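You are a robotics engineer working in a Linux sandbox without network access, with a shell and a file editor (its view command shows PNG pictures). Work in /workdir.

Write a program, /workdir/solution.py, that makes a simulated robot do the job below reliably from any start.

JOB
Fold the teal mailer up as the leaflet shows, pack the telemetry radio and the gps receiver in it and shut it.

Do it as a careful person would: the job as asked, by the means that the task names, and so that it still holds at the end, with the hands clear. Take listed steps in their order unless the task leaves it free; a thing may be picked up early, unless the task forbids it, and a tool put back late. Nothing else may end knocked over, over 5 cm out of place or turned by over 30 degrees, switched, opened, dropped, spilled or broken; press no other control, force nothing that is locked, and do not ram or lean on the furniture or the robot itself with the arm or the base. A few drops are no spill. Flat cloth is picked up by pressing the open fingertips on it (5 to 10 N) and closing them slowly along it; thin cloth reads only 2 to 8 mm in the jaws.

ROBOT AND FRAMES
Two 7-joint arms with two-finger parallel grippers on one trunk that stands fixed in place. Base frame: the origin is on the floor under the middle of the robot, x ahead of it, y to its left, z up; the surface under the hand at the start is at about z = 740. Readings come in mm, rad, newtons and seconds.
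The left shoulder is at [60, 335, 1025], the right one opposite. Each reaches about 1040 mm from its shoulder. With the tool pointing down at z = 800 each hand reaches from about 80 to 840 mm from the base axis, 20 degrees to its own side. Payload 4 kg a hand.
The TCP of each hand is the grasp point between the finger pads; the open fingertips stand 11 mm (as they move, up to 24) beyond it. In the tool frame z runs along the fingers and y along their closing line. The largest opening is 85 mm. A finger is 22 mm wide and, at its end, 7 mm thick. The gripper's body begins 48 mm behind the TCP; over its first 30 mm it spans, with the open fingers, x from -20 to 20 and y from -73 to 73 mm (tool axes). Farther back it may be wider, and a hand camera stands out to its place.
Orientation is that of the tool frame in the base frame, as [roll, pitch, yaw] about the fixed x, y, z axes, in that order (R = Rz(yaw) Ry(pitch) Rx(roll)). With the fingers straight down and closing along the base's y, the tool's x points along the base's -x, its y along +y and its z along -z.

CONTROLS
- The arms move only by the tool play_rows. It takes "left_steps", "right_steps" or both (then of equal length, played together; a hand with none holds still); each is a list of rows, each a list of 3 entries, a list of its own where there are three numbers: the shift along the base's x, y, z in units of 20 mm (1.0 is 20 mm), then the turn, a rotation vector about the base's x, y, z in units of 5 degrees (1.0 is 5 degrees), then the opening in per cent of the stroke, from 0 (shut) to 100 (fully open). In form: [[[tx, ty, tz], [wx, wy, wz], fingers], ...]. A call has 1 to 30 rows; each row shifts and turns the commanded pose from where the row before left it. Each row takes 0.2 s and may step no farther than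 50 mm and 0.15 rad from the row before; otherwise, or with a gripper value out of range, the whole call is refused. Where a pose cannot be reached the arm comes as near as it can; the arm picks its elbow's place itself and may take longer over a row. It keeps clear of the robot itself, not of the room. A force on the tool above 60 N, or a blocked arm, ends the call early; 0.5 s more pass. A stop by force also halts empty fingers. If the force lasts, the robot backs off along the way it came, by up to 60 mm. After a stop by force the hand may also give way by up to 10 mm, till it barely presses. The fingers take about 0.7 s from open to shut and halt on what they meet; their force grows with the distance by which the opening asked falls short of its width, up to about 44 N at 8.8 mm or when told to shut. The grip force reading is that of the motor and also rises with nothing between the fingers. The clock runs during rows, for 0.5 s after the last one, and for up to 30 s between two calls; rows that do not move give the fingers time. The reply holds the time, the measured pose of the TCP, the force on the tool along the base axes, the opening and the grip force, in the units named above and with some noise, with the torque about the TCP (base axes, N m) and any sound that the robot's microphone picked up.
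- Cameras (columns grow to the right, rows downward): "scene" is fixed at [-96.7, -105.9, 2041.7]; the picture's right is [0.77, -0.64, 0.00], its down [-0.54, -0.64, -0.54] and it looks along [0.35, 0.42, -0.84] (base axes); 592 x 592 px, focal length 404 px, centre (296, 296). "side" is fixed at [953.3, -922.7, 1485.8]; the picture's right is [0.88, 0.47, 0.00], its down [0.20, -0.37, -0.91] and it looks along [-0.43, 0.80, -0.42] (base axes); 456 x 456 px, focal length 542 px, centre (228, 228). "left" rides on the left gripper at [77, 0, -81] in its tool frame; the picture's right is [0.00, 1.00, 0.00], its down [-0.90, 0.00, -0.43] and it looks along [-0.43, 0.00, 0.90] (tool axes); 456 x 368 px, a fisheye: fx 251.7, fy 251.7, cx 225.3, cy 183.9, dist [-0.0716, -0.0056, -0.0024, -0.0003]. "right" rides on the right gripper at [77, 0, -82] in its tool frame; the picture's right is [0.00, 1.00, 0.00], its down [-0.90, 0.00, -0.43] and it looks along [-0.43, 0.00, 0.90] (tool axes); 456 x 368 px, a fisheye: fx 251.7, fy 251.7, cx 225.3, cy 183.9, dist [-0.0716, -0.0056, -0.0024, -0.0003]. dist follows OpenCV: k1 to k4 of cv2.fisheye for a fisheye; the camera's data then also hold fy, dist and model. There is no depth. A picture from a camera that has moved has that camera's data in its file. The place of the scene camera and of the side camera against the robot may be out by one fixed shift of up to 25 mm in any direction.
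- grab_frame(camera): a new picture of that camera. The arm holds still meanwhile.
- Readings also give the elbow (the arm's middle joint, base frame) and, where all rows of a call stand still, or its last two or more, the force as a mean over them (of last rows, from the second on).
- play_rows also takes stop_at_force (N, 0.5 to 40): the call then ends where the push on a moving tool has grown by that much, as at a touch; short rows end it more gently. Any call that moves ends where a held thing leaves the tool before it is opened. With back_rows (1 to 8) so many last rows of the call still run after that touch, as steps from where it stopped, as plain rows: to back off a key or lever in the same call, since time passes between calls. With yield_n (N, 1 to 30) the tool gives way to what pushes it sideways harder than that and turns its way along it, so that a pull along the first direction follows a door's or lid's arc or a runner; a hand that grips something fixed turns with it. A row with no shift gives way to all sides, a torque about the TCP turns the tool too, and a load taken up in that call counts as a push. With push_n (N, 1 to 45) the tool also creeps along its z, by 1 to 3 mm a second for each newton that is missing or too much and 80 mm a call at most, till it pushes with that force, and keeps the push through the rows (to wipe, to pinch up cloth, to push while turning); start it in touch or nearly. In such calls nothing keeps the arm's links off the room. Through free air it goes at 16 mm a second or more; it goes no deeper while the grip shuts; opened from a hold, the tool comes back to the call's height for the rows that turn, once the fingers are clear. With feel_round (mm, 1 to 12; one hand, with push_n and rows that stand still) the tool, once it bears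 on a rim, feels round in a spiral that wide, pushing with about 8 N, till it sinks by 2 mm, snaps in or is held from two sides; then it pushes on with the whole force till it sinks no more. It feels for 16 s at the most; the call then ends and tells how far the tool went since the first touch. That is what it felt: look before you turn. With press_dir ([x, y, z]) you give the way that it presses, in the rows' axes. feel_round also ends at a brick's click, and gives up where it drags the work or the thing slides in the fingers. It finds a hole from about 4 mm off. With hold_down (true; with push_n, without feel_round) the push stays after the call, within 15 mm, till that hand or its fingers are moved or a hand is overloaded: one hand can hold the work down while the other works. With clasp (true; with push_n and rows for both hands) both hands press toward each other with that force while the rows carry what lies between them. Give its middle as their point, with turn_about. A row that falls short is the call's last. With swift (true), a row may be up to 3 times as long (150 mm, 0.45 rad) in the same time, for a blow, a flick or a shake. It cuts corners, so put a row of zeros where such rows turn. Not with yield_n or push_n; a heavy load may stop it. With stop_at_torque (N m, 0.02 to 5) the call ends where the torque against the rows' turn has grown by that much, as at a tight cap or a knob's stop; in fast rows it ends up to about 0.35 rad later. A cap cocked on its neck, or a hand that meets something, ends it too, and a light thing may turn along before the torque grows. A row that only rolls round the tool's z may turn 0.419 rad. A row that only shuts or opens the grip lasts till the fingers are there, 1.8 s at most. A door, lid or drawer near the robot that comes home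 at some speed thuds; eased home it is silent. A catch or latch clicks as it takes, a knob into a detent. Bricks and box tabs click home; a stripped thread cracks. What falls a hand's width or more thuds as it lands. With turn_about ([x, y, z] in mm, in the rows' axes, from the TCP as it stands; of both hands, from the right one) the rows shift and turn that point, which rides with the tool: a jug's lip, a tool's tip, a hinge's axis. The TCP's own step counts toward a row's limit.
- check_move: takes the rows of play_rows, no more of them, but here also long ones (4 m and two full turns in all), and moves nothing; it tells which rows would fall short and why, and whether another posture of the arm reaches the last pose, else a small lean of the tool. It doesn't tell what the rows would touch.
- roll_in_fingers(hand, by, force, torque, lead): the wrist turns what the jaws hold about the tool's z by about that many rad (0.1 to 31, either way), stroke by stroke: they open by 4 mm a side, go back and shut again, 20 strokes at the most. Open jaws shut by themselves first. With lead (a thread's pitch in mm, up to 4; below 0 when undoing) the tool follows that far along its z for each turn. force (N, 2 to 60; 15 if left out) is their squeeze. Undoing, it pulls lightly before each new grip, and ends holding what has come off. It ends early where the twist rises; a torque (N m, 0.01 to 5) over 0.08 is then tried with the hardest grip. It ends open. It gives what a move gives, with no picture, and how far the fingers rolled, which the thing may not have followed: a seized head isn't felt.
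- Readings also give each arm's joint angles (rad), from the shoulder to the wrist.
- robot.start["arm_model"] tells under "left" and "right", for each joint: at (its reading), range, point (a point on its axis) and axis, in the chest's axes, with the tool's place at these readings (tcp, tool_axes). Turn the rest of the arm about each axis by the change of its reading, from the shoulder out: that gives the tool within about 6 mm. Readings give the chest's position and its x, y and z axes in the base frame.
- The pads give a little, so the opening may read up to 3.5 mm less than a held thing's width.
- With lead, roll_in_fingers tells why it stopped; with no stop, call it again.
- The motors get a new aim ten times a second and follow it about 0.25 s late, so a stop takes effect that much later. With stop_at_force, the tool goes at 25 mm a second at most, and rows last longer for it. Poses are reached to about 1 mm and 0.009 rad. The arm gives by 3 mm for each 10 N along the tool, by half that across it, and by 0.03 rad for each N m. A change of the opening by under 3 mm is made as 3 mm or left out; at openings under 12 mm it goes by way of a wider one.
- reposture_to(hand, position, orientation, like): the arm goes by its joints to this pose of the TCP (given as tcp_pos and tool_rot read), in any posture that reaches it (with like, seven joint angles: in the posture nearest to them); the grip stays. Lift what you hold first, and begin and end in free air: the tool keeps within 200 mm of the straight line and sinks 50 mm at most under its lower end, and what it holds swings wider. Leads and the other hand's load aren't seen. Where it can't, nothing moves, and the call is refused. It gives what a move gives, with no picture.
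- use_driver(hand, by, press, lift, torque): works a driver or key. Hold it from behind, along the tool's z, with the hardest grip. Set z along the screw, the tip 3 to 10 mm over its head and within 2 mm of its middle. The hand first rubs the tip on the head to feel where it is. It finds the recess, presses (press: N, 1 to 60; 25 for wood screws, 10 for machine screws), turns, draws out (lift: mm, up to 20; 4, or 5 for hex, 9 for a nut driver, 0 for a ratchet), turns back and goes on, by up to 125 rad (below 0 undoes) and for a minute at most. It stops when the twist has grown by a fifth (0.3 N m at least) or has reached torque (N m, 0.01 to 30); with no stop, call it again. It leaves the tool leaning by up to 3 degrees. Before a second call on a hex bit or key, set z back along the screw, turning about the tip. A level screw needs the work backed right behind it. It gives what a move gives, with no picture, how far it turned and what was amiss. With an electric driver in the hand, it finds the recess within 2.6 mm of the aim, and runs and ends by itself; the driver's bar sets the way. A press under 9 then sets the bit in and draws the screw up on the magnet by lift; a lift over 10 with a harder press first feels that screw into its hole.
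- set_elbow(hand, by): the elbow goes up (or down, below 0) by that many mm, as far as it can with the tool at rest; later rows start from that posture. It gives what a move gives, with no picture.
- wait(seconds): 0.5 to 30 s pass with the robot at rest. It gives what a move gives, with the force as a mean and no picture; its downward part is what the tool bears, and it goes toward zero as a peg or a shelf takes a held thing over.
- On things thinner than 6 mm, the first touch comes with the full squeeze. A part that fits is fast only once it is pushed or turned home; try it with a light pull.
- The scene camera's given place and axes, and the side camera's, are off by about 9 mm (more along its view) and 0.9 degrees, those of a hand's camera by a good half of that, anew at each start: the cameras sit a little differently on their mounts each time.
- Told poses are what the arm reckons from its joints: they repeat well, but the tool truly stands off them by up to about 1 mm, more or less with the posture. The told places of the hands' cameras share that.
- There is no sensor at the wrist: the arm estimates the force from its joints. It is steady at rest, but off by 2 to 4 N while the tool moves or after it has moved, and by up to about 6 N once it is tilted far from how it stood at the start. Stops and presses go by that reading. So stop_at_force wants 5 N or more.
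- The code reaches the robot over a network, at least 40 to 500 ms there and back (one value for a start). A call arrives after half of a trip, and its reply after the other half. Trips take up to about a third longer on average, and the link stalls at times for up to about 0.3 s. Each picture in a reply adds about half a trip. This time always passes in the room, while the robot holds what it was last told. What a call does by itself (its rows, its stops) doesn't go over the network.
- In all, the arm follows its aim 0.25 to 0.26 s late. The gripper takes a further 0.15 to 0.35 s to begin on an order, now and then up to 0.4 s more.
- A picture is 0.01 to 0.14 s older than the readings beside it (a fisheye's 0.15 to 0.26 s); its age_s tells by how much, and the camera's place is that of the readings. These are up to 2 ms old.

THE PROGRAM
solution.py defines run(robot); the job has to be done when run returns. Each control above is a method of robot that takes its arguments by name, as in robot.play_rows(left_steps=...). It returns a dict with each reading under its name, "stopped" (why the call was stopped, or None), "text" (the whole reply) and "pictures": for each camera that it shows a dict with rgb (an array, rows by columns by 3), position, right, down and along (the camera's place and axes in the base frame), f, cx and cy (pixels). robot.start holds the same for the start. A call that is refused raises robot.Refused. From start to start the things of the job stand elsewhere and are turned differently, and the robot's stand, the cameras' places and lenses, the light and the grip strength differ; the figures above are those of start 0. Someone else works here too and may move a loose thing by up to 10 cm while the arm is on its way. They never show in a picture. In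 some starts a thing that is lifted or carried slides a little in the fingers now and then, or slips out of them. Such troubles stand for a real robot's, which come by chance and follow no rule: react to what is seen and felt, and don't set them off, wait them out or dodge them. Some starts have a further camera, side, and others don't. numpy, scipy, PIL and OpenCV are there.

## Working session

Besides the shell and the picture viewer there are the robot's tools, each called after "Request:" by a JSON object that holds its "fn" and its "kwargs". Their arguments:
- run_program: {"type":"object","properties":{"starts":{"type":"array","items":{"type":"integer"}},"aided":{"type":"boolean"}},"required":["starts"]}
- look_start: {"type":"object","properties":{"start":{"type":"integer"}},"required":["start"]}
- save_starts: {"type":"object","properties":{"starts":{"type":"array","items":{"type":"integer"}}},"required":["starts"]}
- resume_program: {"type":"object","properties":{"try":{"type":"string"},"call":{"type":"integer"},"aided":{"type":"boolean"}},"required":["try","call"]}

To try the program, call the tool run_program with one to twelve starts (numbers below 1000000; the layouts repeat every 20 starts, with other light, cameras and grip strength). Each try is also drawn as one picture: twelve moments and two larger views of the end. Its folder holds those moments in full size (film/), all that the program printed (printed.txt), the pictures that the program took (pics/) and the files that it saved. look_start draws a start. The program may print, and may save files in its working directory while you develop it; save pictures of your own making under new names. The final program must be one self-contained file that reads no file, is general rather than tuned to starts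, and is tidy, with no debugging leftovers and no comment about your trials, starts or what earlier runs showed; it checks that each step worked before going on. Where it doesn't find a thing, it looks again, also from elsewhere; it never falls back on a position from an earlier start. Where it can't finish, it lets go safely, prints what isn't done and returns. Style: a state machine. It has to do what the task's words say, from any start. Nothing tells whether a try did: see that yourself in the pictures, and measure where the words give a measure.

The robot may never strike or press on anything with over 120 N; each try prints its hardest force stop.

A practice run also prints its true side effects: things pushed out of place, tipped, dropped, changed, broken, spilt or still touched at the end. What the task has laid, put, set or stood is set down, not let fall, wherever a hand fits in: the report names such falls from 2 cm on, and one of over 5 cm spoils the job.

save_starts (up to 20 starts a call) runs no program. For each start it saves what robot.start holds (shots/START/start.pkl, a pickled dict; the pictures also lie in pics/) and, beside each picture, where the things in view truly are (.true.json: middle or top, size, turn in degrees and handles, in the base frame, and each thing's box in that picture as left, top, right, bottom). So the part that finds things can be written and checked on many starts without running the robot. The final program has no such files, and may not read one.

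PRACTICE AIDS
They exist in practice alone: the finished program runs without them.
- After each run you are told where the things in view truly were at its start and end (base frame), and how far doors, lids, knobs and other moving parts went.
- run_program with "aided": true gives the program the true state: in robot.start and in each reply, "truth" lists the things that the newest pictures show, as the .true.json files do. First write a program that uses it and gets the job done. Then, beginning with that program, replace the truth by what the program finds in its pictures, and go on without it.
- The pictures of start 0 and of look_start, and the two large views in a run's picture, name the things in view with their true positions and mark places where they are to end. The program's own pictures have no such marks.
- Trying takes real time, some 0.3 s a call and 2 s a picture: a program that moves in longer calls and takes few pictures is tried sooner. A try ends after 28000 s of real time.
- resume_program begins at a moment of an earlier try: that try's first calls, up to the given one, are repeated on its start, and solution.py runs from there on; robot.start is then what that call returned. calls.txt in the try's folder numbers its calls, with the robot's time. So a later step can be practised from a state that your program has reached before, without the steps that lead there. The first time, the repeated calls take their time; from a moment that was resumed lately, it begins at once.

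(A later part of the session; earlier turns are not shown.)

```bash
cd /workdir && cat src/e_strokes.py
```

```text
from d_bench import *
# ---------------------------------------------------------------- strokes, in the mailer's frame

Move = namedtuple('Move', 'ways step pause')
POST = eye(vec(0, 10, 20), stance(42, 0, 180), 385)
FRONT = eye(vec(90, 40, 60), stance(32, -40, -125), 330)
CORNER = Way((200, -25, 160), stance(12, 0, -105))
WALL_X, WALL_TOP = 84.5, 61.7


def move(*ways, step=40.0, pause=0.0):
    return Move(list(ways), step, pause)


def standing(x, y, axes, gap=0.0, height=CARD):
    """The pose in which the fingertips' lowest corner rests on a surface."""
    return Way((x, y, height + tip_radius(axes, UP, gap)), axes, gap)


def touching(angles, name, x, y, axes, clear=0.0):
    """The pose in which the shut fingertips touch a panel's underside."""
    point, normal = underside(angles, name, x, y)
    return Way(point + normal * (tip_radius(axes, normal) + clear), axes)


def hooking(angles, name, x, y, axes, gap, clear=0.0):
    """The pose in which the finger nearer to the front wall touches a panel's underside."""
    point, normal = underside(angles, name, x, y)
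    back = axes[:, 1] * np.sign(axes[1, 1])
    stand_off = FINGER_HALF_WIDTH * abs(normal @ axes[:, 0]) + FINGER_THICKNESS / 2 * abs(normal @ back) + clear
    return Way(point + normal * stand_off + back * (gap + FINGER_THICKNESS) / 2, axes, gap)


def pry(hinge, out, length, axes, gap, bite, top):
    """Bear on the cut edge of a flat panel and rise, so that friction lifts it and its crease takes a set."""
    hinge, out = vec(*hinge, tip_radius(axes, UP, gap) - 2.3), vec(*out, 0)

    def edge(angle):
        reach = FINGER_HALF_WIDTH + (length - bite) * cosd(angle)
        return Way(hinge + out * reach + UP * (length - bite / 2 + 2) * sind(angle), axes, gap)

    start, away = Way(hinge + out * (length + 17), axes, gap), edge(top).by(*(bite + 17) * out)
    return [move(start.by(z=90)), move(start.by(z=15), start), move(edge(0), edge(0), step=8),
            move(*map(edge, np.linspace(0, top, 8)[1:]), step=15), move(away.by(z=5), away.by(z=70))]


def lift_tuck():
    return [move(Way((150, 200, 150), stance(), 70))] + pry((0, 217.5), (0, 1), 52.5, stance(), 70, 14, 45) + [
        move(Way((200, 200, 150), stance(), 70))]


def lift_front():
    return pry((-26, -54), (0, -1), 58.5, stance(12), 0, 28, 52)


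def lift_side():
    return pry((151, 0), (1, 0), 60, stance(camera=180), 0, 12, 50)


def fold_back(dwell):
    """Swing the lid up by its raised edge, slide down its back and overbend the back wall.

    The way down is a zigzag, so that friction acts along the creases and does not buckle the lid's.
    """
    axes, x = stance(), -45

    def edge(angle):
        height = CARD / 2 + 213.6 * sind(angle + 4.3) - 16 - angle / 10
        return Way((x, 54 + 207.6 * cosd(angle + 4.3) + FINGER_HALF_WIDTH, max(1, height)), axes)

    def face(angle, radius, aside=0):
        return touching({'back': angle}, 'back', x + aside, 54 + radius, axes)

    over = ((90, 190), (100, 188), (110, 185), (115, 172, 80), (119, 156), (122, 136, 80), (125, 112), (128, 84, 80),
            (135, 46))
    back = (130, 60), (122, 110), (115, 160), (103, 185), (90, 190), (72, 190)
    return [move(Way((150, 200, 150), axes), Way((x, 290, 80), axes)), move(Way((x, 287, 1), axes)),
            move(*map(edge, (0, 3, 6, 10, 15, 20)), step=10), move(*map(edge, (28, 36, 44, 52, 60, 70, 80)), step=16),
            move(*(face(*at) for at in over), step=25), move(face(150, 46), step=5, pause=dwell),
            move(*(face(*at) for at in back), step=25),
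            move(Way((x, 130, 250), axes), Way((220, 60, 250), axes))]


def fold_front(dwell):
    axes, x = stance(12, -90), 35
    low = tip_radius(axes, UP) + 1

    def edge(angle):
        return Way((x, -62.1 - 54.5 * cosd(angle), max(low, 58.5 * sind(angle) - 12.65)), axes)

    def face(angle):
        return touching({'front': angle}, 'front', x, -100, axes)

    return [move(Way((x, -140, 90), axes)), move(Way((x, -140, 40), axes), Way((x, -128, low), axes)),
            move(*map(edge, (14, 25, 40, 55, 70)), *map(face, (85, 100, 115, 130)), step=10),
            move(face(150), step=5, pause=dwell), move(*map(face, (130, 110, 90, 70)), step=15),
            move(Way((x + 60, -110, 120), stance()))]


def fold_ear(angles, end, dwell):
    """Swing the ear of the front or the back wall in, and overbend it. A low push keeps the wall from tipping in."""
    name = end + ' ear', RIGHT

    def face(angle, clear=0.0):
        if end == 'front':
            share = np.clip((angle - 40) / 60, 0, 1)
            x, y = 121 - 4 * share, np.interp(angle, (10, 100), (-64, -76))
            axes = stance(18 - 10 * share, 80 * share - 80)
        else:
            x, y, axes = 120, 73, stance(np.interp(angle, (50, 100), (50, 38)), 10 - angle / 3)
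        return touching({**angles, name: angle}, name, x, y, axes, clear)

    start, last = face(0, 10), face(60)
    come = [start.by(20, -10, 80)] if end == 'front' else [start.by(120, -40, 110), start.by(60, 10, 50)]
    leave = Way(last.tip + (30, -10, 80), stance()) if end == 'front' else Way(last.tip + (60, -20, 70), stance(20))
    return [move(*come), move(start),
            move(*map(face, (0, 20, 40, 60, 80, 100, 120, 140, 155, 168)), step=10, pause=dwell),
            move(*map(face, (150, 125, 100, 75, 60)), step=15), move(leave)]


def right_back(angles, top):
    """Push the back wall upright again, by the top of the lid."""
    def face(angle, clear=0.0):
        return touching({'back': angle, 'tuck': 15}, 'tuck', 45, 234, axes, clear)

    axes = stance(30, 0, -110)
    start, last = face(min(angles['back'] - 4, 72), 10), face(76)
    return [move(Way((200, 10, 200), axes), Way((190, start.tip[1], 230), axes), start.by(50, 0, 20)), move(start),
            move(face(80), face(90), face(top + 6), step=12, pause=3), move(last, step=25),
            move(last.by(40, 0, 50), Way((190, 80, 230), axes), Way((200, -30, 170), axes))]


def right_front(angles, top):
    def face(angle, clear=0.0):
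        return touching({'front': angle}, 'front', 55, -96, stance(8), clear)

    start, last = face(min(angles['front'] - 6, 70), 8), face(74)
    return [move(start.by(20, 0, 80)), move(start), move(face(80), face(top), step=8, pause=3),
            move(last, last.by(20, 0, 80), step=20)]


def rolled(outer, curl):
    """The three creases of a side wall, as the top and the inner wall share a curl between them."""
    top = min(curl / 5, 12) + max(0, curl - 140) * 1.95
    return {('outer', RIGHT): outer, ('top', RIGHT): top, ('inner', RIGHT): curl - top}


def roll_side():
    """Raise the side wall by its edge, back it with the outer finger and curl it over with the inner one."""
    def across(lean):
        return vec(cosd(lean), 0, -sind(lean))

    def edge(outer, bite=7):
        axes = stance(34)
        point = underside(rolled(outer, 20), ('inner', RIGHT), 211 - bite, 0)[0]
        tip = point + axes[:, 2] * min(14 + outer / 2, 20) + across(34) * 8
        return Way((tip[0], 0, max(tip[2], tip_radius(axes, UP) + 1)), axes)

    def inner_finger(outer, curl, lean, radius):
        point, normal = underside(rolled(outer, curl), ('inner', RIGHT), 154.2 + radius, 0)
        return point + normal * FINGER_THICKNESS / 2 * abs(normal @ across(lean))

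    def pushing(outer, curl, lean, gap, radius):
        tip = inner_finger(outer, curl, lean, radius) + across(lean) * (gap + FINGER_THICKNESS) / 2
        return Way(tip, stance(lean), gap)

    def pinching(curl, height, radius=43):
        lean = 30.0
        for _ in range(4):
            inner, outer = inner_finger(90, curl, lean, radius), vec(89.7 + 3.6 * cosd(lean), 0, height)
            lean = np.degrees(np.arctan2(inner[2] - outer[2], outer[0] - inner[0]))
        return Way((inner + outer) / 2, stance(lean), np.linalg.norm(outer - inner) - FINGER_THICKNESS)

    start = edge(0, -12)
    rising = ((52, 30, 28, 0, 38), (62, 36, 28, 20, 36), (68, 40, 28, 45, 36), (72, 42, 28, 72, 36),
              (76, 45, 42, 72, 38), (82, 50, 54, 72, 40))
    curling = (75, 31), (90, 33), (105, 33), (120, 31), (135, 29), (148, 27, 41), (160, 25, 40), (170, 23, 39)
    return [move(start.by(10, 0, 120)), move(start.by(5, 0, 20), start),
            move(*map(edge, (0, 5, 10, 20, 30, 40)), step=10),
            move(*(pushing(*at) for at in rising), pinching(60, 28), step=6),
            move(*(pinching(*at) for at in curling), step=5)]


SADDLE = Way((WALL_X, 25, 31), stance(43, -90), 16)


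def straddle_wall():
    """Squeeze the doubled wall, then lean over till the palm lies on its top."""
    shut = Way((WALL_X, 0, 22), stance(10, -90))
    return [move(*[shut] * 5), move(*[shut.by(gap=16)] * 2), move(SADDLE), move(SADDLE.by(z=-17), step=3)]


def seat_wall(depth):
    """Under the palm's load, squeeze the tabs past their slots and let them slide back in."""
    down = SADDLE.by(z=-depth)
    return [move(down, down, step=3), move(*[down.by(gap=0)] * 3), move(*[down] * 3)]


def leave_wall():
    return [move(SADDLE.by(z=-33), step=2, pause=2),
            move(SADDLE.by(z=-5), SADDLE.by(z=-5, gap=30), Way((WALL_X, 5, 95), stance(20, -90), 30), step=20)]


def pinch_wall():
    over = Way((WALL_X, -5, 32), stance(12, -90), 30)
    return [move(over.by(0, -10, 68)), move(over, over.by(gap=0), over.by(z=-3, gap=0), step=25)]


def wall_corner(lean, x=89.5):
    """Fingertips on the front end of a finished wall, with the wrist leant away from the lid."""
    return standing(x, -32, stance(lean, -85), height=WALL_TOP)


UPRIGHT = 89.5
WING_AXES = stance(72, 0, 180)


def wing_hook(angle, clear=0.0):
    return hooking({'back': UPRIGHT, ('wing', RIGHT): angle}, ('wing', RIGHT), 110, 158, WING_AXES, 62, clear)


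def fold_wing(dwell):
    """Swing the wing forward and pinch it flat against the lid."""
    start, pinch = wing_hook(-35, 6), Way((47, 53, 106), WING_AXES)
    return [move(start.by(70, 5, 20)), move(start),
            move(*(wing_hook(angle) for angle in range(0, 141, 20)), step=10),
            move(*[pinch.by(2, -3, gap=24)] * 2, *[pinch] * 3, step=10, pause=dwell)]


def leave_wing():
    return [move(Way((49, 49, 106), WING_AXES, 30), *(wing_hook(angle) for angle in (140, 115, 90, 70)), step=15),
            move(Way((200, 50, 150), WING_AXES, 62))]


TUCK_AXES = stance(12, 0, 180)


def tuck_hook(angle, x, gap=60, clear=0.0, lid=0.0):
    return hooking({'back': UPRIGHT, 'lid': lid, 'tuck': angle}, 'tuck', x, 254, TUCK_AXES, gap, clear)


def fold_tuck(dwell):
    start, last = tuck_hook(0, 28, clear=8), tuck_hook(40, 28)
    return [move(Way((180, 0, 200), stance(20, 0, -135), 60), Way((130, 100, 260), TUCK_AXES, 60), start.by(z=45)),
            move(start), move(*(tuck_hook(a, 28) for a in (20, 40, 60, 80, 100, 112)), step=10, pause=dwell),
            move(*(tuck_hook(a, 28) for a in (90, 65, 40)), last.by(z=40), step=15),
            move(Way((190, -20, 240), stance(20, 0, -150), 60))]


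def lid_axes(lean):
    return turn((1, 0, 0), lean) @ TUCK_AXES


def lower_lid(lid, tuck):
    """Hold the tuck flap bent under the lid between the fingers, and lead it in behind the front wall."""
    def wedge(lid, tuck, lean):
        axes, bent = lid_axes(lean), {'back': UPRIGHT, 'lid': lid, 'tuck': tuck}
        back = axes[:, 1] * np.sign(axes[1, 1])
        flap = underside(bent, 'tuck', 30, 255.5)[0]
        point, normal = underside(bent, 'lid', 30, 150)
        gap = (point - flap) @ normal / (back @ normal)
        return Way(flap + back * gap / 2, axes, gap)

    def hook(share):
        """The lid leans forward as soon as the flap is pushed, and the finger goes along with it."""
        return tuck_hook(tuck + share * (100 - tuck), 30, 60 - 15 * share, lid=20 + (lid - 20) * (1 - share) ** 2)

    start = tuck_hook(tuck, 30, clear=7, lid=lid)
    arc = ((22, 112, -3), (25, 120, -1), (30, 121, 4), (40, 121, 10), (50, 121, 16), (56, 121, 19), (61, 121, 22),
           (66, 118, 23))
    return [move(Way((170, 50, 230), stance(35, 0, 180), 60), start.by(z=30)), move(start),
            move(*map(hook, (0, 0.15, 0.3, 0.5, 0.75, 1)), *(wedge(*at) for at in arc), step=8)]


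def sink_lid():
    """With the tuck flap started, open the fingers and push the lid on down with the rear one."""
    def top(lid, lean, along, gap):
        axes = lid_axes(lean)
        point = underside({'back': UPRIGHT, 'lid': lid}, 'lid', 30, 113 + along)[0]
        return Way(point - axes[:, 1] * np.sign(axes[1, 1]) * gap / 2, axes, gap)

    last = top(90, 12, 76, 64)
    return [move(*[top(69, 20, 72, 44)] * 2, step=8),
            move(top(75, 12, 76, 50), top(80, 12, 76, 58), top(85, 12, 76, 64), last, step=6, pause=1),
            move(last.by(z=80))]


def lift_lid(lid, tuck):
    """Get a finger under a tuck flap that has come down outside the front wall, and overbend the lid backward."""
    axes = stance(45, -90)

    def under(angle, clear=0.0):
        end = underside({'back': UPRIGHT, 'lid': angle, 'tuck': tuck - 5}, 'tuck', 30, 270)[0]
        return Way(end + axes[:, 2] * 20 + axes[:, 0] * (FINGER_HALF_WIDTH + clear), axes)

    start, last = under(lid, 12), under(15, 12)
    return [move(Way((150, -120, 160), stance(15, -70)), start.by(0, -30, 10)), move(start),
            move(*map(under, np.linspace(lid, -28, 9)), step=12, pause=4),
            move(under(-15), under(0), last, last.by(0, -40, 0), step=20), move(Way((180, -60, 190), stance(15, -50)))]
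```

```bash
cd /workdir && sed -n 1,330p src/f_job.py
```

```text
from e_strokes import *
# ---------------------------------------------------------------- taking hold of the items

HOME = Way((300, 460, 300), stance(camera=-125), STROKE)
HOME_JOINTS = (-0.65, 0.4, -1.05, 1.55, 0.35, 1.4, 2.1)
OVERVIEWS = Way((430, 400, 310), stance(camera=-125), STROKE), Way((170, 370, 310), stance(), STROKE)
INSPECTIONS = (eye(vec(40, 580, 0), stance(15, -90), 350), eye(vec(0, 490, 0), stance(25, -45, -135), 290),
               eye(vec(0, 510, 0), stance(22, 0, 180), 330))
PACKING_LEAN = {RADIO: 12.0, GPS: 19.0}
GRIP_AHEAD = {RADIO: 9.0, GPS: 0.0}


def grip_point(item):
    return placed((GRIP_AHEAD[item.kind], 0), item.pose)


def grip_on(item, camera, lean):
    """The hand shut on an item, with its camera at a heading and its wrist leant that way."""
    return standing(*grip_point(item), stance(lean, camera, camera), item.kind.width, 3.5)


def opened(way, gap):
    """The same pose of the wrist with another opening."""
    return Way(way.tcp + way.axes[:, 2] * tip_reach(gap), way.axes, gap)


def inward(way, side):
    """How far the camera is turned inward from the way to the shoulder, near which the wrist's roll ends."""
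    to_shoulder = heading(SHOULDER * (side, 1, 1) - way.tip)
    return (side * (to_shoulder - heading(way.axes[:, 0])) + 90) % 360 - 90


def hand_balls(way):
    """Centres and radii of balls that roughly fill a hand."""
    balls = [(0, 0, -110, 44), (0, 0, -180, 50), (81, 0, -90, 28)]
    for sign in (1, -1):
        balls += [(0, sign * (way.gap / 2 + 2), 10, 10), (0, sign * (way.gap / 2 + 15), -28, 18),
                  (0, sign * 48, -68, 21)]
    balls = np.array(balls)
    return way.tcp + balls[:, :3] @ way.axes.T, balls[:, 3]


# ---------------------------------------------------------------- the job

TRIES = {'slide': 24, 'check': 12, 'survey': 8, 'bend_front': 8}


class Job:
    """A state machine. After each action the hands look, and what they see decides the next state."""

    def __init__(self, robot):
        self.arms = Arms(robot)
        self.mounts = {side: np.zeros(6) for side in HAND}
        self.shape, self.bench, self.views = Shape(vec(0, 500, 0), {}), None, []
        self.lid_side = self.lid_pose = self.wall_pose = None
        self.items, self.berths, self.packed, self.seated = {}, {}, {}, set()
        self.legs, self.packing_side, self.carrier, self.lid_home = [], None, None, False
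        self.state, self.tries, self.worked = ('survey',), Counter(), {}

    # ------------------------------------------------------------ moving

    def go(self, paths):
        paths = {side: self.round_lid(side, path[0]) + path + path[-1:] for side, path in paths.items()}
        self.arms.play(paths, free=True)

    def round_lid(self, side, goal):
        """A waypoint for a hand that turns its camera between inward and forward, clear of the raised lid."""
        ends = [way.placed(inverse(self.shape.pose)).on(side) for way in (self.arms.aim[side], goal)]
        inward_ends = sum(abs(heading(way.axes[:, 0])) > 150 for way in ends)
        x, _, z = np.min([way.tip for way in ends], axis=0)
        if self.flat() or inward_ends != 1 or x > 185 or z > 280:
            return []
        return [CORNER.by(gap=ends[1].gap).on(side).placed(self.shape.pose)]

    def perform(self, side, moves, afresh=True):
        for number, (ways, step, pause) in enumerate(moves):
            path = [way.on(side).placed(self.shape.pose) for way in ways]
            if afresh and number == 0:
                self.arms.play({side: self.round_lid(side, path[0]) + path}, step, free=True)
            else:
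                self.arms.play({side: path}, step)
            if pause:
                self.arms.wait(pause)

    def press(self, ways, newtons):
        """Bear down from poses that just touch, and go on bearing down."""
        self.arms.play({side: [way.by(z=22)] for side, way in ways.items()}, free=True)
        if not self.arms.play({side: [way.by(z=4)] for side, way in ways.items()}, touch=14):
            raise Trouble('something lies under the fingertips')
        idle = {side: self.arms.force(side)[2] for side in ways}
        depth = dict.fromkeys(ways, 0.45 * newtons)
        for _ in range(3):
            self.arms.play({side: [way.by(z=-depth[side])] * 3 for side, way in ways.items()}, step=4)
            missing = {side: newtons - self.arms.force(side)[2] + idle[side] for side in ways}
            if max(map(abs, missing.values())) < 4:
                break
            depth = {side: min(depth[side] + 0.5 * missing[side], 0.8 * newtons + 2) for side in ways}

    def hold(self, side, way, newtons, come=()):
        self.perform(side, [move(*come, way.by(z=60))])
        self.press({side: way.on(side).placed(self.shape.pose)}, newtons)

    def withdraw(self, *sides, away=(0, 0, 70)):
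        """Let go, and draw away."""
        paths = {}
        for side in sides:
            aim, now = self.arms.aim[side], self.arms.measured(side)
            eased = aim.by(z=max(now.tip[2] - aim.tip[2], 0) + 3)
            if now.gap > aim.gap + 4:
                eased = opened(eased, min(now.gap + 16, STROKE))
            paths[side] = [eased] * 3 + [eased.by(z=6), eased.by(side * away[0], away[1], 6 + away[2])]
        self.arms.play(paths, step=25, free=True)

    def post(self, side):
        angle = np.clip(self.shape.pose[2], -12, 12) * (abs(self.shape.pose[2]) < 45)
        return POST.on(side).placed((*placed((0, 15), self.shape.pose), angle))

    def rest(self, *sides):
        self.go({side: [self.post(side)] for side in sides})

    # ------------------------------------------------------------ looking

    def view(self, side):
        return View(self.arms.picture(side), side, self.mounts[side])

    def survey(self):
        """Look over the bench with both hands; the blank's known outline calibrates their cameras."""
        for side in HAND:
            here = self.arms.aim[side]
            try:
                self.go({side: [Way(HOME.on(side).tip, here.axes, STROKE)]})
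            except Trouble:
                self.arms.settle(side)
        for side in HAND:
            self.arms.reposture(side, HOME.on(side), HOME_JOINTS)
        views, ahead = [], 45 * ((self.tries['survey',] - 1) % 3)
        for way in OVERVIEWS + (HOME,):
            self.go({side: [way.by(y=ahead).on(side)] for side in HAND})
            views += [self.view(side) for side in HAND]
        if self.flat() and not self.worked:
            for side in HAND:
                for way in INSPECTIONS:
                    self.go({side: [way.on(side)]})
                    views.append(self.view(side))
                self.go({side: [HOME.on(side)]})
            fit = search(views[2:], Shape(vec(0, 500, 0), self.shape.angles), 340, 180)
            fit = refine(views, fit.shape, calibrate=True, reaches=(12, 9, 5, 3, 2, 2))
            if fit.edges < 600 or fit.share < 0.8:
                raise Trouble('the flat mailer is not seen clearly')
            self.shape, self.bench = fit.shape, Bench(views, fit.shape)
            self.find_items(views)
            self.bench.mark_clutter(self.items.values())
            self.lid_side, self.lid_pose = lid_station(self.bench)
            self.wall_pose, self.legs = wall_station(self.bench), []
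        else:
            self.shape = search(views, self.shape, 200, 60).shape
            self.find_items(views)
            self.check()

    def find_items(self, views):
        for kind in {RADIO, GPS} - set(self.packed):
            item = spot(views, kind, (0, 550), 600, self.bench)
            if item:
                self.items[kind] = item

    def look(self, hopeful=True):
        """Measure the mailer's pose, and the creases that have just been worked."""
        views = []
        for side in HAND:
            if {('wing', side), ('back ear', side)} & set(self.worked):
                self.rest(-side)
                self.perform(side, [move(FRONT, FRONT)])
                views.append(self.view(side))
        self.rest(*HAND)
        self.views = [self.view(side) for side in HAND]
        expected = self.shape.bent(self.worked) if hopeful else self.shape
        self.shape = measure(self.views + views, expected, {*self.worked, *self.loose()})
        self.worked = {}

    def loose(self):
        """The folded creases that nothing holds yet."""
        walls = [] if self.flat() else ['lid'] if self.seated else ['back', 'lid']
        return walls + [ear for side in set(HAND) - self.seated for ear in ears(side) if self.shape.angle(ear) > 30]

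    def check(self):
        self.look(hopeful=False)
        for kind in set(self.berths) - set(self.packed):
            self.find_inside(kind)

    def find_inside(self, kind):
        """Each hand sees the far half of the mailer's floor. Returns whether the item is there."""
        for view in self.views:
            seen = spot([view], kind, self.shape.pose, 130, self.shape, CARD + 3)
            if seen and view.side * placed(seen.pose[:2], inverse(self.shape.pose))[0] < 8:
                self.items[kind] = seen
                return True
        return False

    def flat(self):
        return bool(self.shape.angle('back') < 10)

    # ------------------------------------------------------------ sliding the mailer

    def off(self, pose):
        """How far the mailer is from a pose, in units of what is tolerated."""
        miss = self.shape.pose - pose
        return max(abs(miss[0]) / 16, abs(miss[1]) / 10, abs(wrap(miss[2])) / 3.5)

    def slide(self):
        """One stroke toward the next pose on the way, with both hands bearing on the card."""
        start, end = self.shape.pose, self.legs[0]
        if self.flat() and abs(wrap(end[2] - start[2])) > 50:
            poses = poses_between(start, end)
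            end = poses[int(len(poses) * 50 / abs(wrap(end[2] - start[2]))) - 1]
        pivot = vec(0, 10 if self.flat() else -32 if self.seated else -15)
        shift, angle = placed(pivot, end) - placed(pivot, start), wrap(end[2] - start[2])
        across = -angle / 2 if self.flat() else start[2]
        shares = 1.12 * np.linspace(0, 1, int(max(np.linalg.norm(shift) / 12, abs(angle) / 6)) + 4)
        poses = [(*(placed(pivot, start) + k * shift), across + k * angle) for k in shares]
        paths = {}
        for side in HAND:
            if side in self.seated:
                paths[side] = [wall_corner(22, 87).by(y=-pivot[1]).on(side).placed(pose) for pose in poses]
            else:
                spots = [placed((side * (105 if self.flat() else 125), 0), pose) for pose in poses]
                paths[side] = [standing(x, y, stance(camera=-90 - 20 * side)) for x, y in spots]
        self.go({side: [path[0].by(side * 40, -20, 90)] for side, path in paths.items()})
        self.press({side: path[0] for side, path in paths.items()}, 14)
        self.arms.play({side: [way.by(z=self.arms.aim[side].tip[2] - path[0].tip[2]) for way in path]
                        for side, path in paths.items()})
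        self.withdraw(*HAND)
        self.shape = Shape(vec(*end), self.shape.angles)
        self.look()

    # ------------------------------------------------------------ folding

    def dwell(self, seconds):
        return min(seconds * self.tries[self.state], 20)

    def hold_floor(self, side, newtons, y):
        axes = stance(28)
        self.hold(side, standing(55, y, axes), newtons, come=[Way((130, -10, 140), axes)])

    def bend_tuck(self):
        side, self.worked = self.lid_side, {'tuck': 19}
        self.hold(-side, standing(0, 135, stance(25, -90), STROKE), 32)
        self.perform(side, lift_tuck())
        self.withdraw(-side)
        self.look()

    def raise_lid(self):
        side, axes = self.lid_side, stance(45, 0, 180)
        self.worked = {'back': 84, 'lid': 3, 'tuck': 19}
        self.hold(-side, standing(141, -23, axes, 43), 25, come=[Way((200, -25, 90), axes, 43)])
        self.perform(side, fold_back(self.dwell(6)))
        self.withdraw(-side)
        self.look()

    def bend_front(self):
        self.worked = {'front': 13}
        self.hold_floor(RIGHT, 38, 8)
        self.perform(LEFT, lift_front())
        self.withdraw(RIGHT)
        self.look()

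    def raise_front(self):
        self.worked = {'front': 82}
        self.hold_floor(RIGHT, 34, 16)
        self.perform(LEFT, fold_front(self.dwell(6)))
        self.withdraw(RIGHT)
        self.look()

    def bend_inner(self, side):
        axes, self.worked = stance(46), {('inner', side): 19}
        if self.shape.angle(('back ear', side)) > 30:
            self.steady(-side)
        else:
            self.hold(-side, standing(-100, 0, axes), 32, come=[Way((60, -10, 150), axes), Way((-60, -5, 100), axes)])
        self.perform(side, lift_side())
        self.withdraw(-side)
        self.look()

    def steady(self, side, newtons=25):
        """Keep the mailer in place with this hand while the other works on the other side."""
        if side in self.seated:
            self.perform(side, pinch_wall())
        else:
            self.hold_floor(side, newtons, -8)

    def fold_ears(self, side):
        self.worked = {ear: 94 for ear in ears(side) if self.shape.angle(ear) <= 60}
        ends = [PANELS[ear].parent for ear in self.worked]
        if not self.seated:
            self.worked.update({end: self.shape.angle(end) - 12 for end in ends})
        self.steady(-side, 38)
        for end in ends:
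            self.perform(side, fold_ear(self.shape.angles, end, self.dwell(4)))
        self.withdraw(-side)
        self.look()

    def right_walls(self, side):
        self.worked = {'back': 83, 'front': 83, 'lid': 3}
        self.steady(-side)
        top = 92 + 4 * self.tries[self.state]
        if self.shape.angle('back') < 81:
            self.perform(side, right_back(self.shape.angles, top))
        if self.shape.angle('front') < 82:
            self.perform(side, right_front(self.shape.angles, top))
        self.withdraw(-side)
        self.look()

    def roll_wall(self, side):
        """Roll a side wall over the ears till both tabs click. If it stays flat, the ears are folded anew."""
        self.worked = {(name, side): 90 for name in ('outer', 'top', 'inner')}
        self.steady(-side)
        self.arms.heard = ''
        self.perform(side, roll_side() + straddle_wall())
        for depth in (27, 31, 32, 32):
            self.perform(side, seat_wall(depth), afresh=False)
            if self.arms.heard.count('click') >= 2:
                self.seated.add(side)
                square = 'front', 'back', *ears(side), *self.worked
                self.shape, self.worked = self.shape.bent(dict.fromkeys(square, UPRIGHT)), {}
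                break
        self.perform(side, leave_wall(), afresh=False)
        self.withdraw(-side)
        self.look()
        if self.shape.angle(('outer', side)) < 25 and self.tries[self.state] % 2 == 0:
            self.shape = self.shape.bent(dict.fromkeys(ears(side), 0.0))
```

```bash
cd /workdir && sed -n 331,640p src/f_job.py; ls dev; cat dv; cat dev/off.py
```

```text
    # ------------------------------------------------------------ carrying

    def awkwardness(self, way, side, kind):
        """Zero for a pose that the arm takes easily, with the open hand clear of everything else."""
        centres, radii = hand_balls(opened(way, kind.width + 24))
        points = np.concatenate([hull[1] for hull in self.shape.points(HULLS)])
        points = points[points[:, 2] > 6]
        gaps = [on_grid(self.bench.clear, centres) + 0.4 * centres[:, 2] - radii - 10]
        if len(points):
            gaps.append(np.linalg.norm(centres[:, None] - points, axis=-1).min(axis=1) - radii - 5)
        gaps += [np.hypot(np.maximum(item.distance(centres[:, :2]), 0), np.maximum(centres[:, 2] - ITEM_HEIGHT, 0))
                 - radii for item in self.items.values() if item.kind != kind]
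        return (max(0, -np.min(gaps)) + max(strain(way, side), strain(way.by(z=60), side))
                + max(0, abs(inward(way, side) - 97) - 92))

    def best_grip(self, item, side, leans):
        cameras = item.pose[2] + vec(0, 180) if item.kind == RADIO else np.arange(-180, 180, 15)

        def cost(choice):
            way = grip_on(item, *choice)
            return self.awkwardness(way, side, item.kind) + 0.01 * abs(inward(way, side) - 40) + 0.01 * abs(choice[1])

        return min(((camera, lean) for camera in cameras for lean in leans), key=cost)

    def side_of(self, item):
        return RIGHT if item.pose[0] > self.shape.pose[0] else LEFT

    def pick(self, kind, side, leans):
        """Hover until the item lies where it is thought to, then grip it. Returns the camera's heading and the lean."""
        for again in range(5):
            item = self.items[kind]
            camera, lean = self.best_grip(item, side, leans)
            grip = grip_on(item, camera, lean)
            if again and self.awkwardness(grip, side, kind) > 15:
                raise Trouble(f'the {kind.name} now lies where it is hard to take')
            ready = opened(grip, kind.width + 24)
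            if self.arms.aim[side].tip[2] > 120:
                self.go({side: [opened(ready, STROKE).by(z=130)]})
            self.go({side: [opened(ready, STROKE).by(z=55)]})
            seen = spot([self.view(side)], kind, item.pose, 140, self.bench)
            if seen is None:
                del self.items[kind]
                raise Trouble(f'the {kind.name} is not where it was')
            self.items[kind] = seen
            if np.linalg.norm(seen.pose[:2] - item.pose[:2]) < 12 and abs(wrap(seen.pose[2] - item.pose[2])) < 15:
                break
        else:
            raise Trouble(f'the {kind.name} does not lie still')
        camera += wrap(seen.pose[2] - item.pose[2])
        grip = grip_on(seen, camera, lean)
        ready = opened(grip, kind.width + 24)
        self.arms.play({side: [ready.by(z=22)]})
        if not self.arms.play({side: [ready]}, touch=12):
            raise Trouble(f'a finger comes down on something at the {kind.name}')
        self.arms.play({side: [opened(grip, kind.width - 10)] * 3})
        if abs(self.arms.width(side) - kind.width + 1) > 5:
            raise Trouble(f'the {kind.name} is not between the fingers')
        return camera, lean

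    def carry(self, kind, side, path):
        """Take what is held through poses of its grip, set it down at the last and let go."""
        path, self.carrier = [opened(way, kind.width - 10) for way in path], side
        held = self.arms.play({side: path[:-1] + [path[-1].by(z=10)]}, step=25, carrying=True)
        if not held or self.arms.width(side) < kind.width - 6:
            self.carrier = None
            del self.items[kind]
            raise Trouble(f'the {kind.name} has slipped out of the fingers')
        self.arms.play({side: [path[-1].by(z=-0.5)]}, touch=9)
        self.carrier = None
        free = opened(self.arms.aim[side], kind.width + 7)
        self.arms.play({side: [free] * 3})
        self.arms.play({side: [free.by(z=20), free.by(*(20 * UP - 85 * free.axes[:, 2]))]}, step=25, free=True)

    def room(self):
        stations = [self.lid_pose] * self.flat() + [self.wall_pose]
        legs = self.legs + [self.wall_pose] if self.flat() else self.legs
        return elbow_room(self.shape, legs, stations)

    def park(self, kind):
        """Set an item down out of the way, where and how it can be taken for packing."""
        side = self.side_of(self.items[kind])
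        camera, lean = self.pick(kind, side, (0, 12, 24, -12))
        item, room = self.items[kind], self.room()
        spare = np.minimum.reduce([room - 30, self.bench.inland - 38, self.bench.clear - 75]
                                  + [other.distance(GRID) - 90 for other in self.items.values() if other is not item])
        span = np.linalg.norm(GRID - SHOULDER[:2] * (side, 1), axis=-1)
        costs = (6 * np.maximum(20 - spare, 0) + 3 * np.maximum(np.abs(span - 500) - 150, 0)
                 + 0.3 * np.linalg.norm(GRID - item.pose[:2], axis=-1))[::3, ::3]
        options = []
        for index in np.argsort(costs, axis=None)[:40]:
            place = GRID[::3, ::3].reshape(-1, 2)[index]
            blocked = shortfall(self.bench.clear, np.linspace(item.pose[:2], place, 20)[3:], 55)
            for angle in (20, 50, 80):
                toward = heading(SHOULDER[:2] * (side, 1) - place) - side * angle
                moved = Item(kind, vec(*place, wrap(item.pose[2] + toward - camera)))
                faults = blocked + max(0, 5 - moved.least(room)) + max(0, 8 - moved.least(self.bench.inland))
                faults += sum(self.awkwardness(grip_on(moved, toward, tilt), side, kind)
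                              for tilt in (lean, PACKING_LEAN[kind]))
                options.append((costs.flat[index] + 6 * faults + 0.05 * abs(wrap(toward - camera)), toward, moved))
        _, toward, moved = min(options, key=lambda option: option[0])
        start, end = grip_on(item, camera, lean), grip_on(moved, toward, lean)
        self.carry(kind, side, [start.by(z=19), end.by(z=19), end])
        self.items[kind] = moved._replace(pose=moved.pose * (1, 1, kind == RADIO))
        self.look()

    def pack(self, kind):
        side = self.side_of(self.items[kind])
        camera, lean = self.pick(kind, side, (PACKING_LEAN[kind],))
        item = self.items[kind]
        if kind == RADIO:
            self.packing_side = side
            y = 3 + 3 * cosd(camera - item.pose[2])
            berth = standing(25.5, y, stance(lean, -124, -124), kind.width, CARD + 3.5).on(side)
        else:
            berth = standing(26, 15, stance(lean, -125, -125), kind.width, CARD + 3.5).on(-self.packing_side)
        self.berths[kind] = berth
        beside = Way((side * 230, -10, berth.tip[2] + 16), berth.axes, kind.width)
        path = [beside, beside.by(-side * 70, 0, 0), beside.by(-side * 70, 0, 54), berth.by(z=70), berth]
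        self.carry(kind, side, [grip_on(item, camera, lean).by(z=19)] + [way.placed(self.shape.pose) for way in path])
        self.check_packing(kind)

    def stow(self, kind):
        """Drag an item that lies astray in the mailer to its berth, by its top."""
        start, end = np.clip(grip_point(self.within(kind)), (-62, -36), (62, 34)), self.berths[kind].tip[:2]
        side = RIGHT if start[0] + end[0] > 0 else LEFT
        top = standing(side * start[0], start[1], stance(20, -60), height=CARD + ITEM_HEIGHT)
        self.hold_corner(-side, 42)
        self.perform(side, [move(Way((150, -40, 160), top.axes), top.by(z=70))])
        self.arms.play({side: [top.by(z=-8).on(side).placed(self.shape.pose)]}, touch=10)
        pressing, shift = self.arms.aim[side].by(z=-3), placed(end - start, (0, 0, self.shape.pose[2]))
        self.arms.play({side: [pressing, pressing.by(*1.1 * shift)]}, step=5)
        self.withdraw(side)
        self.rest(side)
        self.withdraw(-side)
        self.check_packing(kind)

    def within(self, kind):
        """An item as it lies in the mailer's frame, or None if it has not been put in."""
        pose = self.items[kind].pose
        if kind in self.berths and self.shape.holds(pose):
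            return Item(kind, vec(*placed(pose[:2], inverse(self.shape.pose)), pose[2] - self.shape.pose[2]))
        return None

    def check_packing(self, kind):
        self.look()
        if not self.find_inside(kind):
            del self.items[kind]
            raise Trouble(f'the {kind.name} is not seen in the mailer')
        inside, leeway = self.within(kind), 11 + 5 * self.tries['stow', kind] ** 2
        if inside and np.linalg.norm(grip_point(inside) - self.berths[kind].tip[:2]) < leeway:
            self.packed[kind] = inside

    # ------------------------------------------------------------ shutting

    def hold_inside(self, side):
        """Hold the mailer down by the free corner of its floor, or by a wall if an item lies there."""
        way = standing(33, -31, stance(5)) if side != self.packing_side else standing(-37, -31, stance(18))
        if min(item.distance(way.on(side).tip[:2]) for item in self.packed.values()) > 7:
            self.hold(side, way, 30, come=[way.by(60, 0, 140), way.by(z=100)])
        else:
            self.hold_corner(side, 22)

    def hold_corner(self, side, lean):
        self.hold(side, wall_corner(lean), 26, come=[Way((150, -20, 140), stance(15, -70))])

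    def fold_first_wing(self):
        side = self.packing_side
        self.worked = {('wing', side): 102}
        self.hold_inside(-side)
        self.perform(side, fold_wing(self.dwell(4)) + leave_wing())
        self.withdraw(-side)
        self.look()

    def fold_wing_and_tuck(self):
        """The hand that folds the second wing keeps its pinch, so that the lid stands while the tuck flap is bent."""
        side = -self.packing_side
        self.worked = {('wing', side): 102, 'tuck': 57}
        if self.shape.angle(('wing', side)) > 85:
            self.hold_corner(-side, 22)
        else:
            self.hold_inside(-side)
        self.perform(side, fold_wing(self.dwell(2)))
        self.arms.play({side: [self.arms.aim[side].by(z=-4)]})
        self.withdraw(-side)
        self.perform(-side, fold_tuck(self.dwell(2)))
        self.hold_corner(-side, 22)
        self.perform(side, leave_wing(), afresh=False)
        self.withdraw(-side)
        self.look()

    def shut_lid(self):
        side, self.worked = RIGHT if self.shape.pose[0] > 0 else LEFT, {'lid': 88, 'tuck': 90}
        self.hold_corner(-side, 42)
        self.perform(side, lower_lid(self.shape.angle('lid'), self.shape.angle('tuck')))
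        self.withdraw(-side, away=(30, 0, 0))
        self.perform(-side, [move(Way((175, -15, 110), stance(20, -50)))])
        self.rest(-side)
        self.perform(side, sink_lid(), afresh=False)
        self.look()

    def reopen_lid(self):
        side, self.worked = RIGHT if self.shape.pose[0] > 0 else LEFT, {'lid': 5, 'tuck': 45}
        corner = standing(83, -32, stance(40), height=WALL_TOP)
        self.perform(-side, [move(corner.by(100, 0, 70), corner.by(20, 0, 22))])
        self.press({-side: corner.on(-side).placed(self.shape.pose)}, 26)
        self.perform(side, lift_lid(self.shape.angle('lid'), self.shape.angle('tuck')))
        self.withdraw(-side, away=(60, 0, 50))
        self.look()

    def press_lid(self):
        """Push the lid a little past level; it is home where it gives way to that."""
        side, self.worked = RIGHT if self.shape.pose[0] > 0 else LEFT, {'lid': 90}
        level = standing(0, -36, stance(camera=-110), height=WALL_TOP)
        self.perform(side, [move(level.by(80, -20, 110), level.by(z=45))])
        self.arms.play({side: [level.by(z=-4.5).on(side).placed(self.shape.pose)]}, touch=22)
        self.arms.wait(2)
        self.lid_home = self.arms.measured(side).tip[2] < level.tip[2] + 1
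        self.withdraw(side)
        self.look()

    # ------------------------------------------------------------ the states

    def edge_height(self, side):
        return underside(self.shape.angles, ('inner', side), side * 211, 0)[0][2]

    def next_step(self):
        """The first step of the leaflet that is not seen to be done."""
        angle = self.shape.angle
        steps = [(('bend_tuck',), angle('tuck') > 11 or not self.flat()), (('raise_lid',), angle('back') > 60),
                 (('bend_front',), angle('front') > 8), (('raise_front',), angle('front') > 60)]
        steps += [(('bend_inner', side), side in self.seated or self.edge_height(side) > 11) for side in (RIGHT, LEFT)]
        for side in (LEFT, RIGHT):
            steps += [(('fold_ears', side), min(map(angle, ears(side))) > 60),
                      (('right_walls', side), self.seated or min(angle('front'), angle('back')) > 79),
                      (('roll_wall', side), side in self.seated)]
        steps += [(('stow' if self.within(kind) else 'pack', kind), kind in self.packed) for kind in (RADIO, GPS)]
        if len(self.packed) == 2 and angle('lid') < 25:
            steps += [(('fold_first_wing',), angle(('wing', self.packing_side)) > 85),
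                      (('fold_wing_and_tuck',), angle(('wing', -self.packing_side)) > 85 and angle('tuck') > 33),
                      (('shut_lid',), False)]
        steps += [(('reopen_lid',), angle('lid') + angle('tuck') > 150),
                  (('press_lid',), self.lid_home and angle('lid') > 85)]
        return next((step for step, done in steps if not done), None)

    def decide(self):
        if self.bench is None or len(self.items) < 2:
            return 'survey',
        step = self.next_step()
        if step is None:
            return None
        station = self.lid_pose if self.flat() else self.wall_pose
        while self.legs and self.off(self.legs[0]) < (1 if len(self.legs) == 1 else 2):
            self.legs.pop(0)
        if step[0] in ('stow', 'reopen_lid', 'press_lid'):
            return step
        if not self.legs and self.off(station) > (1.2 if self.flat() else 3 if self.seated else 2):
            self.legs = route(self.bench, self.shape, station)
        room = self.room()
        for kind, item in self.items.items():
            if kind not in self.packed and self.tries['park', kind] < 3:
                side = self.side_of(item)
                grip = grip_on(item, *self.best_grip(item, side, (PACKING_LEAN[kind],)))
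                in_the_way = item.least(room) < -10 * self.tries['park', kind]
                if in_the_way or step == ('pack', kind) and self.awkwardness(grip, side, kind) > 0:
                    return 'park', kind
        return ('slide',) if self.legs else step

    def recover(self):
        """Set down what is held, let go and raise both hands."""
        for side in HAND:
            try:
                aim = self.arms.aim[side]
                if side == self.carrier:
                    self.carrier = None
                    self.arms.play({side: [aim.by(z=8 - aim.tip[2])]}, touch=9)
                if aim.tip[2] < 200:
                    self.withdraw(side, away=-60 * aim.axes[:, 2] * (side, 1, 1))
                    self.go({side: [self.arms.aim[side].by(z=max(0, 220 - self.arms.aim[side].tip[2]))]})
            except Trouble:
                self.arms.settle(side)

    def outstanding(self):
        parts = [] if len(self.seated) == 2 else ['folding the mailer']
        parts += [f'packing the {kind.name}' for kind in (RADIO, GPS) if kind not in self.packed]
        return ', '.join(parts + ['shutting the lid'])

    def run(self):
        while self.state:
            self.tries[self.state] += 1
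            if self.tries[self.state] > TRIES.get(self.state[0], 5):
                print(f'"{describe(self.state)}" keeps failing. Not done: {self.outstanding()}.')
                return
            print(describe(self.state))
            try:
                getattr(self, self.state[0])(*self.state[1:])
                self.state = self.decide()
            except Trouble as trouble:
                print(f'  {trouble}')
                self.recover()
                self.state = ('survey',) if self.bench is None or self.state[0] in ('survey', 'check') else ('check',)
        print('The mailer is folded, packed and shut.')


def describe(state):
    return ' '.join([state[0].replace('_', ' ')] + [HAND.get(part) or part.name for part in state[1:]])


def run(robot):
    Job(robot).run()
__pycache__
clr.py
colours.py
dry.py
dry2.py
ed.py
ends.py
evali.py
evalv.py
geo.py
h1.py
h2.py
lint.py
off.py
orange.py
orange2.py
show.py
st.py
t1.py
t2.py
t3.py
vt.py
wrap.py
xlib.py
#!/bin/bash
# writes a dev solution.py with the given keyword arguments; a snapshot of src is taken so edits do not disturb a run
cat > /workdir/solution.py <<X
import sys; sys.path.insert(0,'/workdir/dev')
from wrap import *
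def run(robot): dev_run(robot,$1)
X
"""offline helpers for unaided runs: load views from pics/"""
import sys, json, glob, os
sys.path.insert(0,'/workdir/src')
from f_job import *
from PIL import Image
def pic(run,n):
    f=glob.glob(f'/workdir/runs/{run}/pics/{n:03d}_*.json')
    f=[x for x in f if 'left' in x.split('/')[-1] or 'right' in x.split('/')[-1]][0]
    d=json.load(open(f)); d['rgb']=np.array(Image.open(f.replace('.json','.png')).convert('RGB'))
    return d,(LEFT if f.endswith('left.json') else RIGHT)
def numbers(run):
    return sorted(int(os.path.basename(f)[:3]) for f in glob.glob(f'/workdir/runs/{run}/pics/*.png') if not os.path.basename(f).startswith('000'))
def calibrated(run):
    mounts={s:np.zeros(6) for s in HAND}
    def view(n):
        d,s=pic(run,n); return View(d,s,mounts[s])
    views=[view(n) for n in numbers(run)[:12]]
    fit=search(views[2:],Shape(vec(0,500,0),{}),340,180)
    fit=refine(views,fit.shape,calibrate=True,reaches=(12,9,5,3,2,2))
    bench=Bench(views,fit.shape)
    items={k:spot(views,k,(0,550),600,bench) for k in (RADIO,GPS)}
    bench.mark_clutter([i for i in items.values() if i])
    return view,fit,bench,items
```

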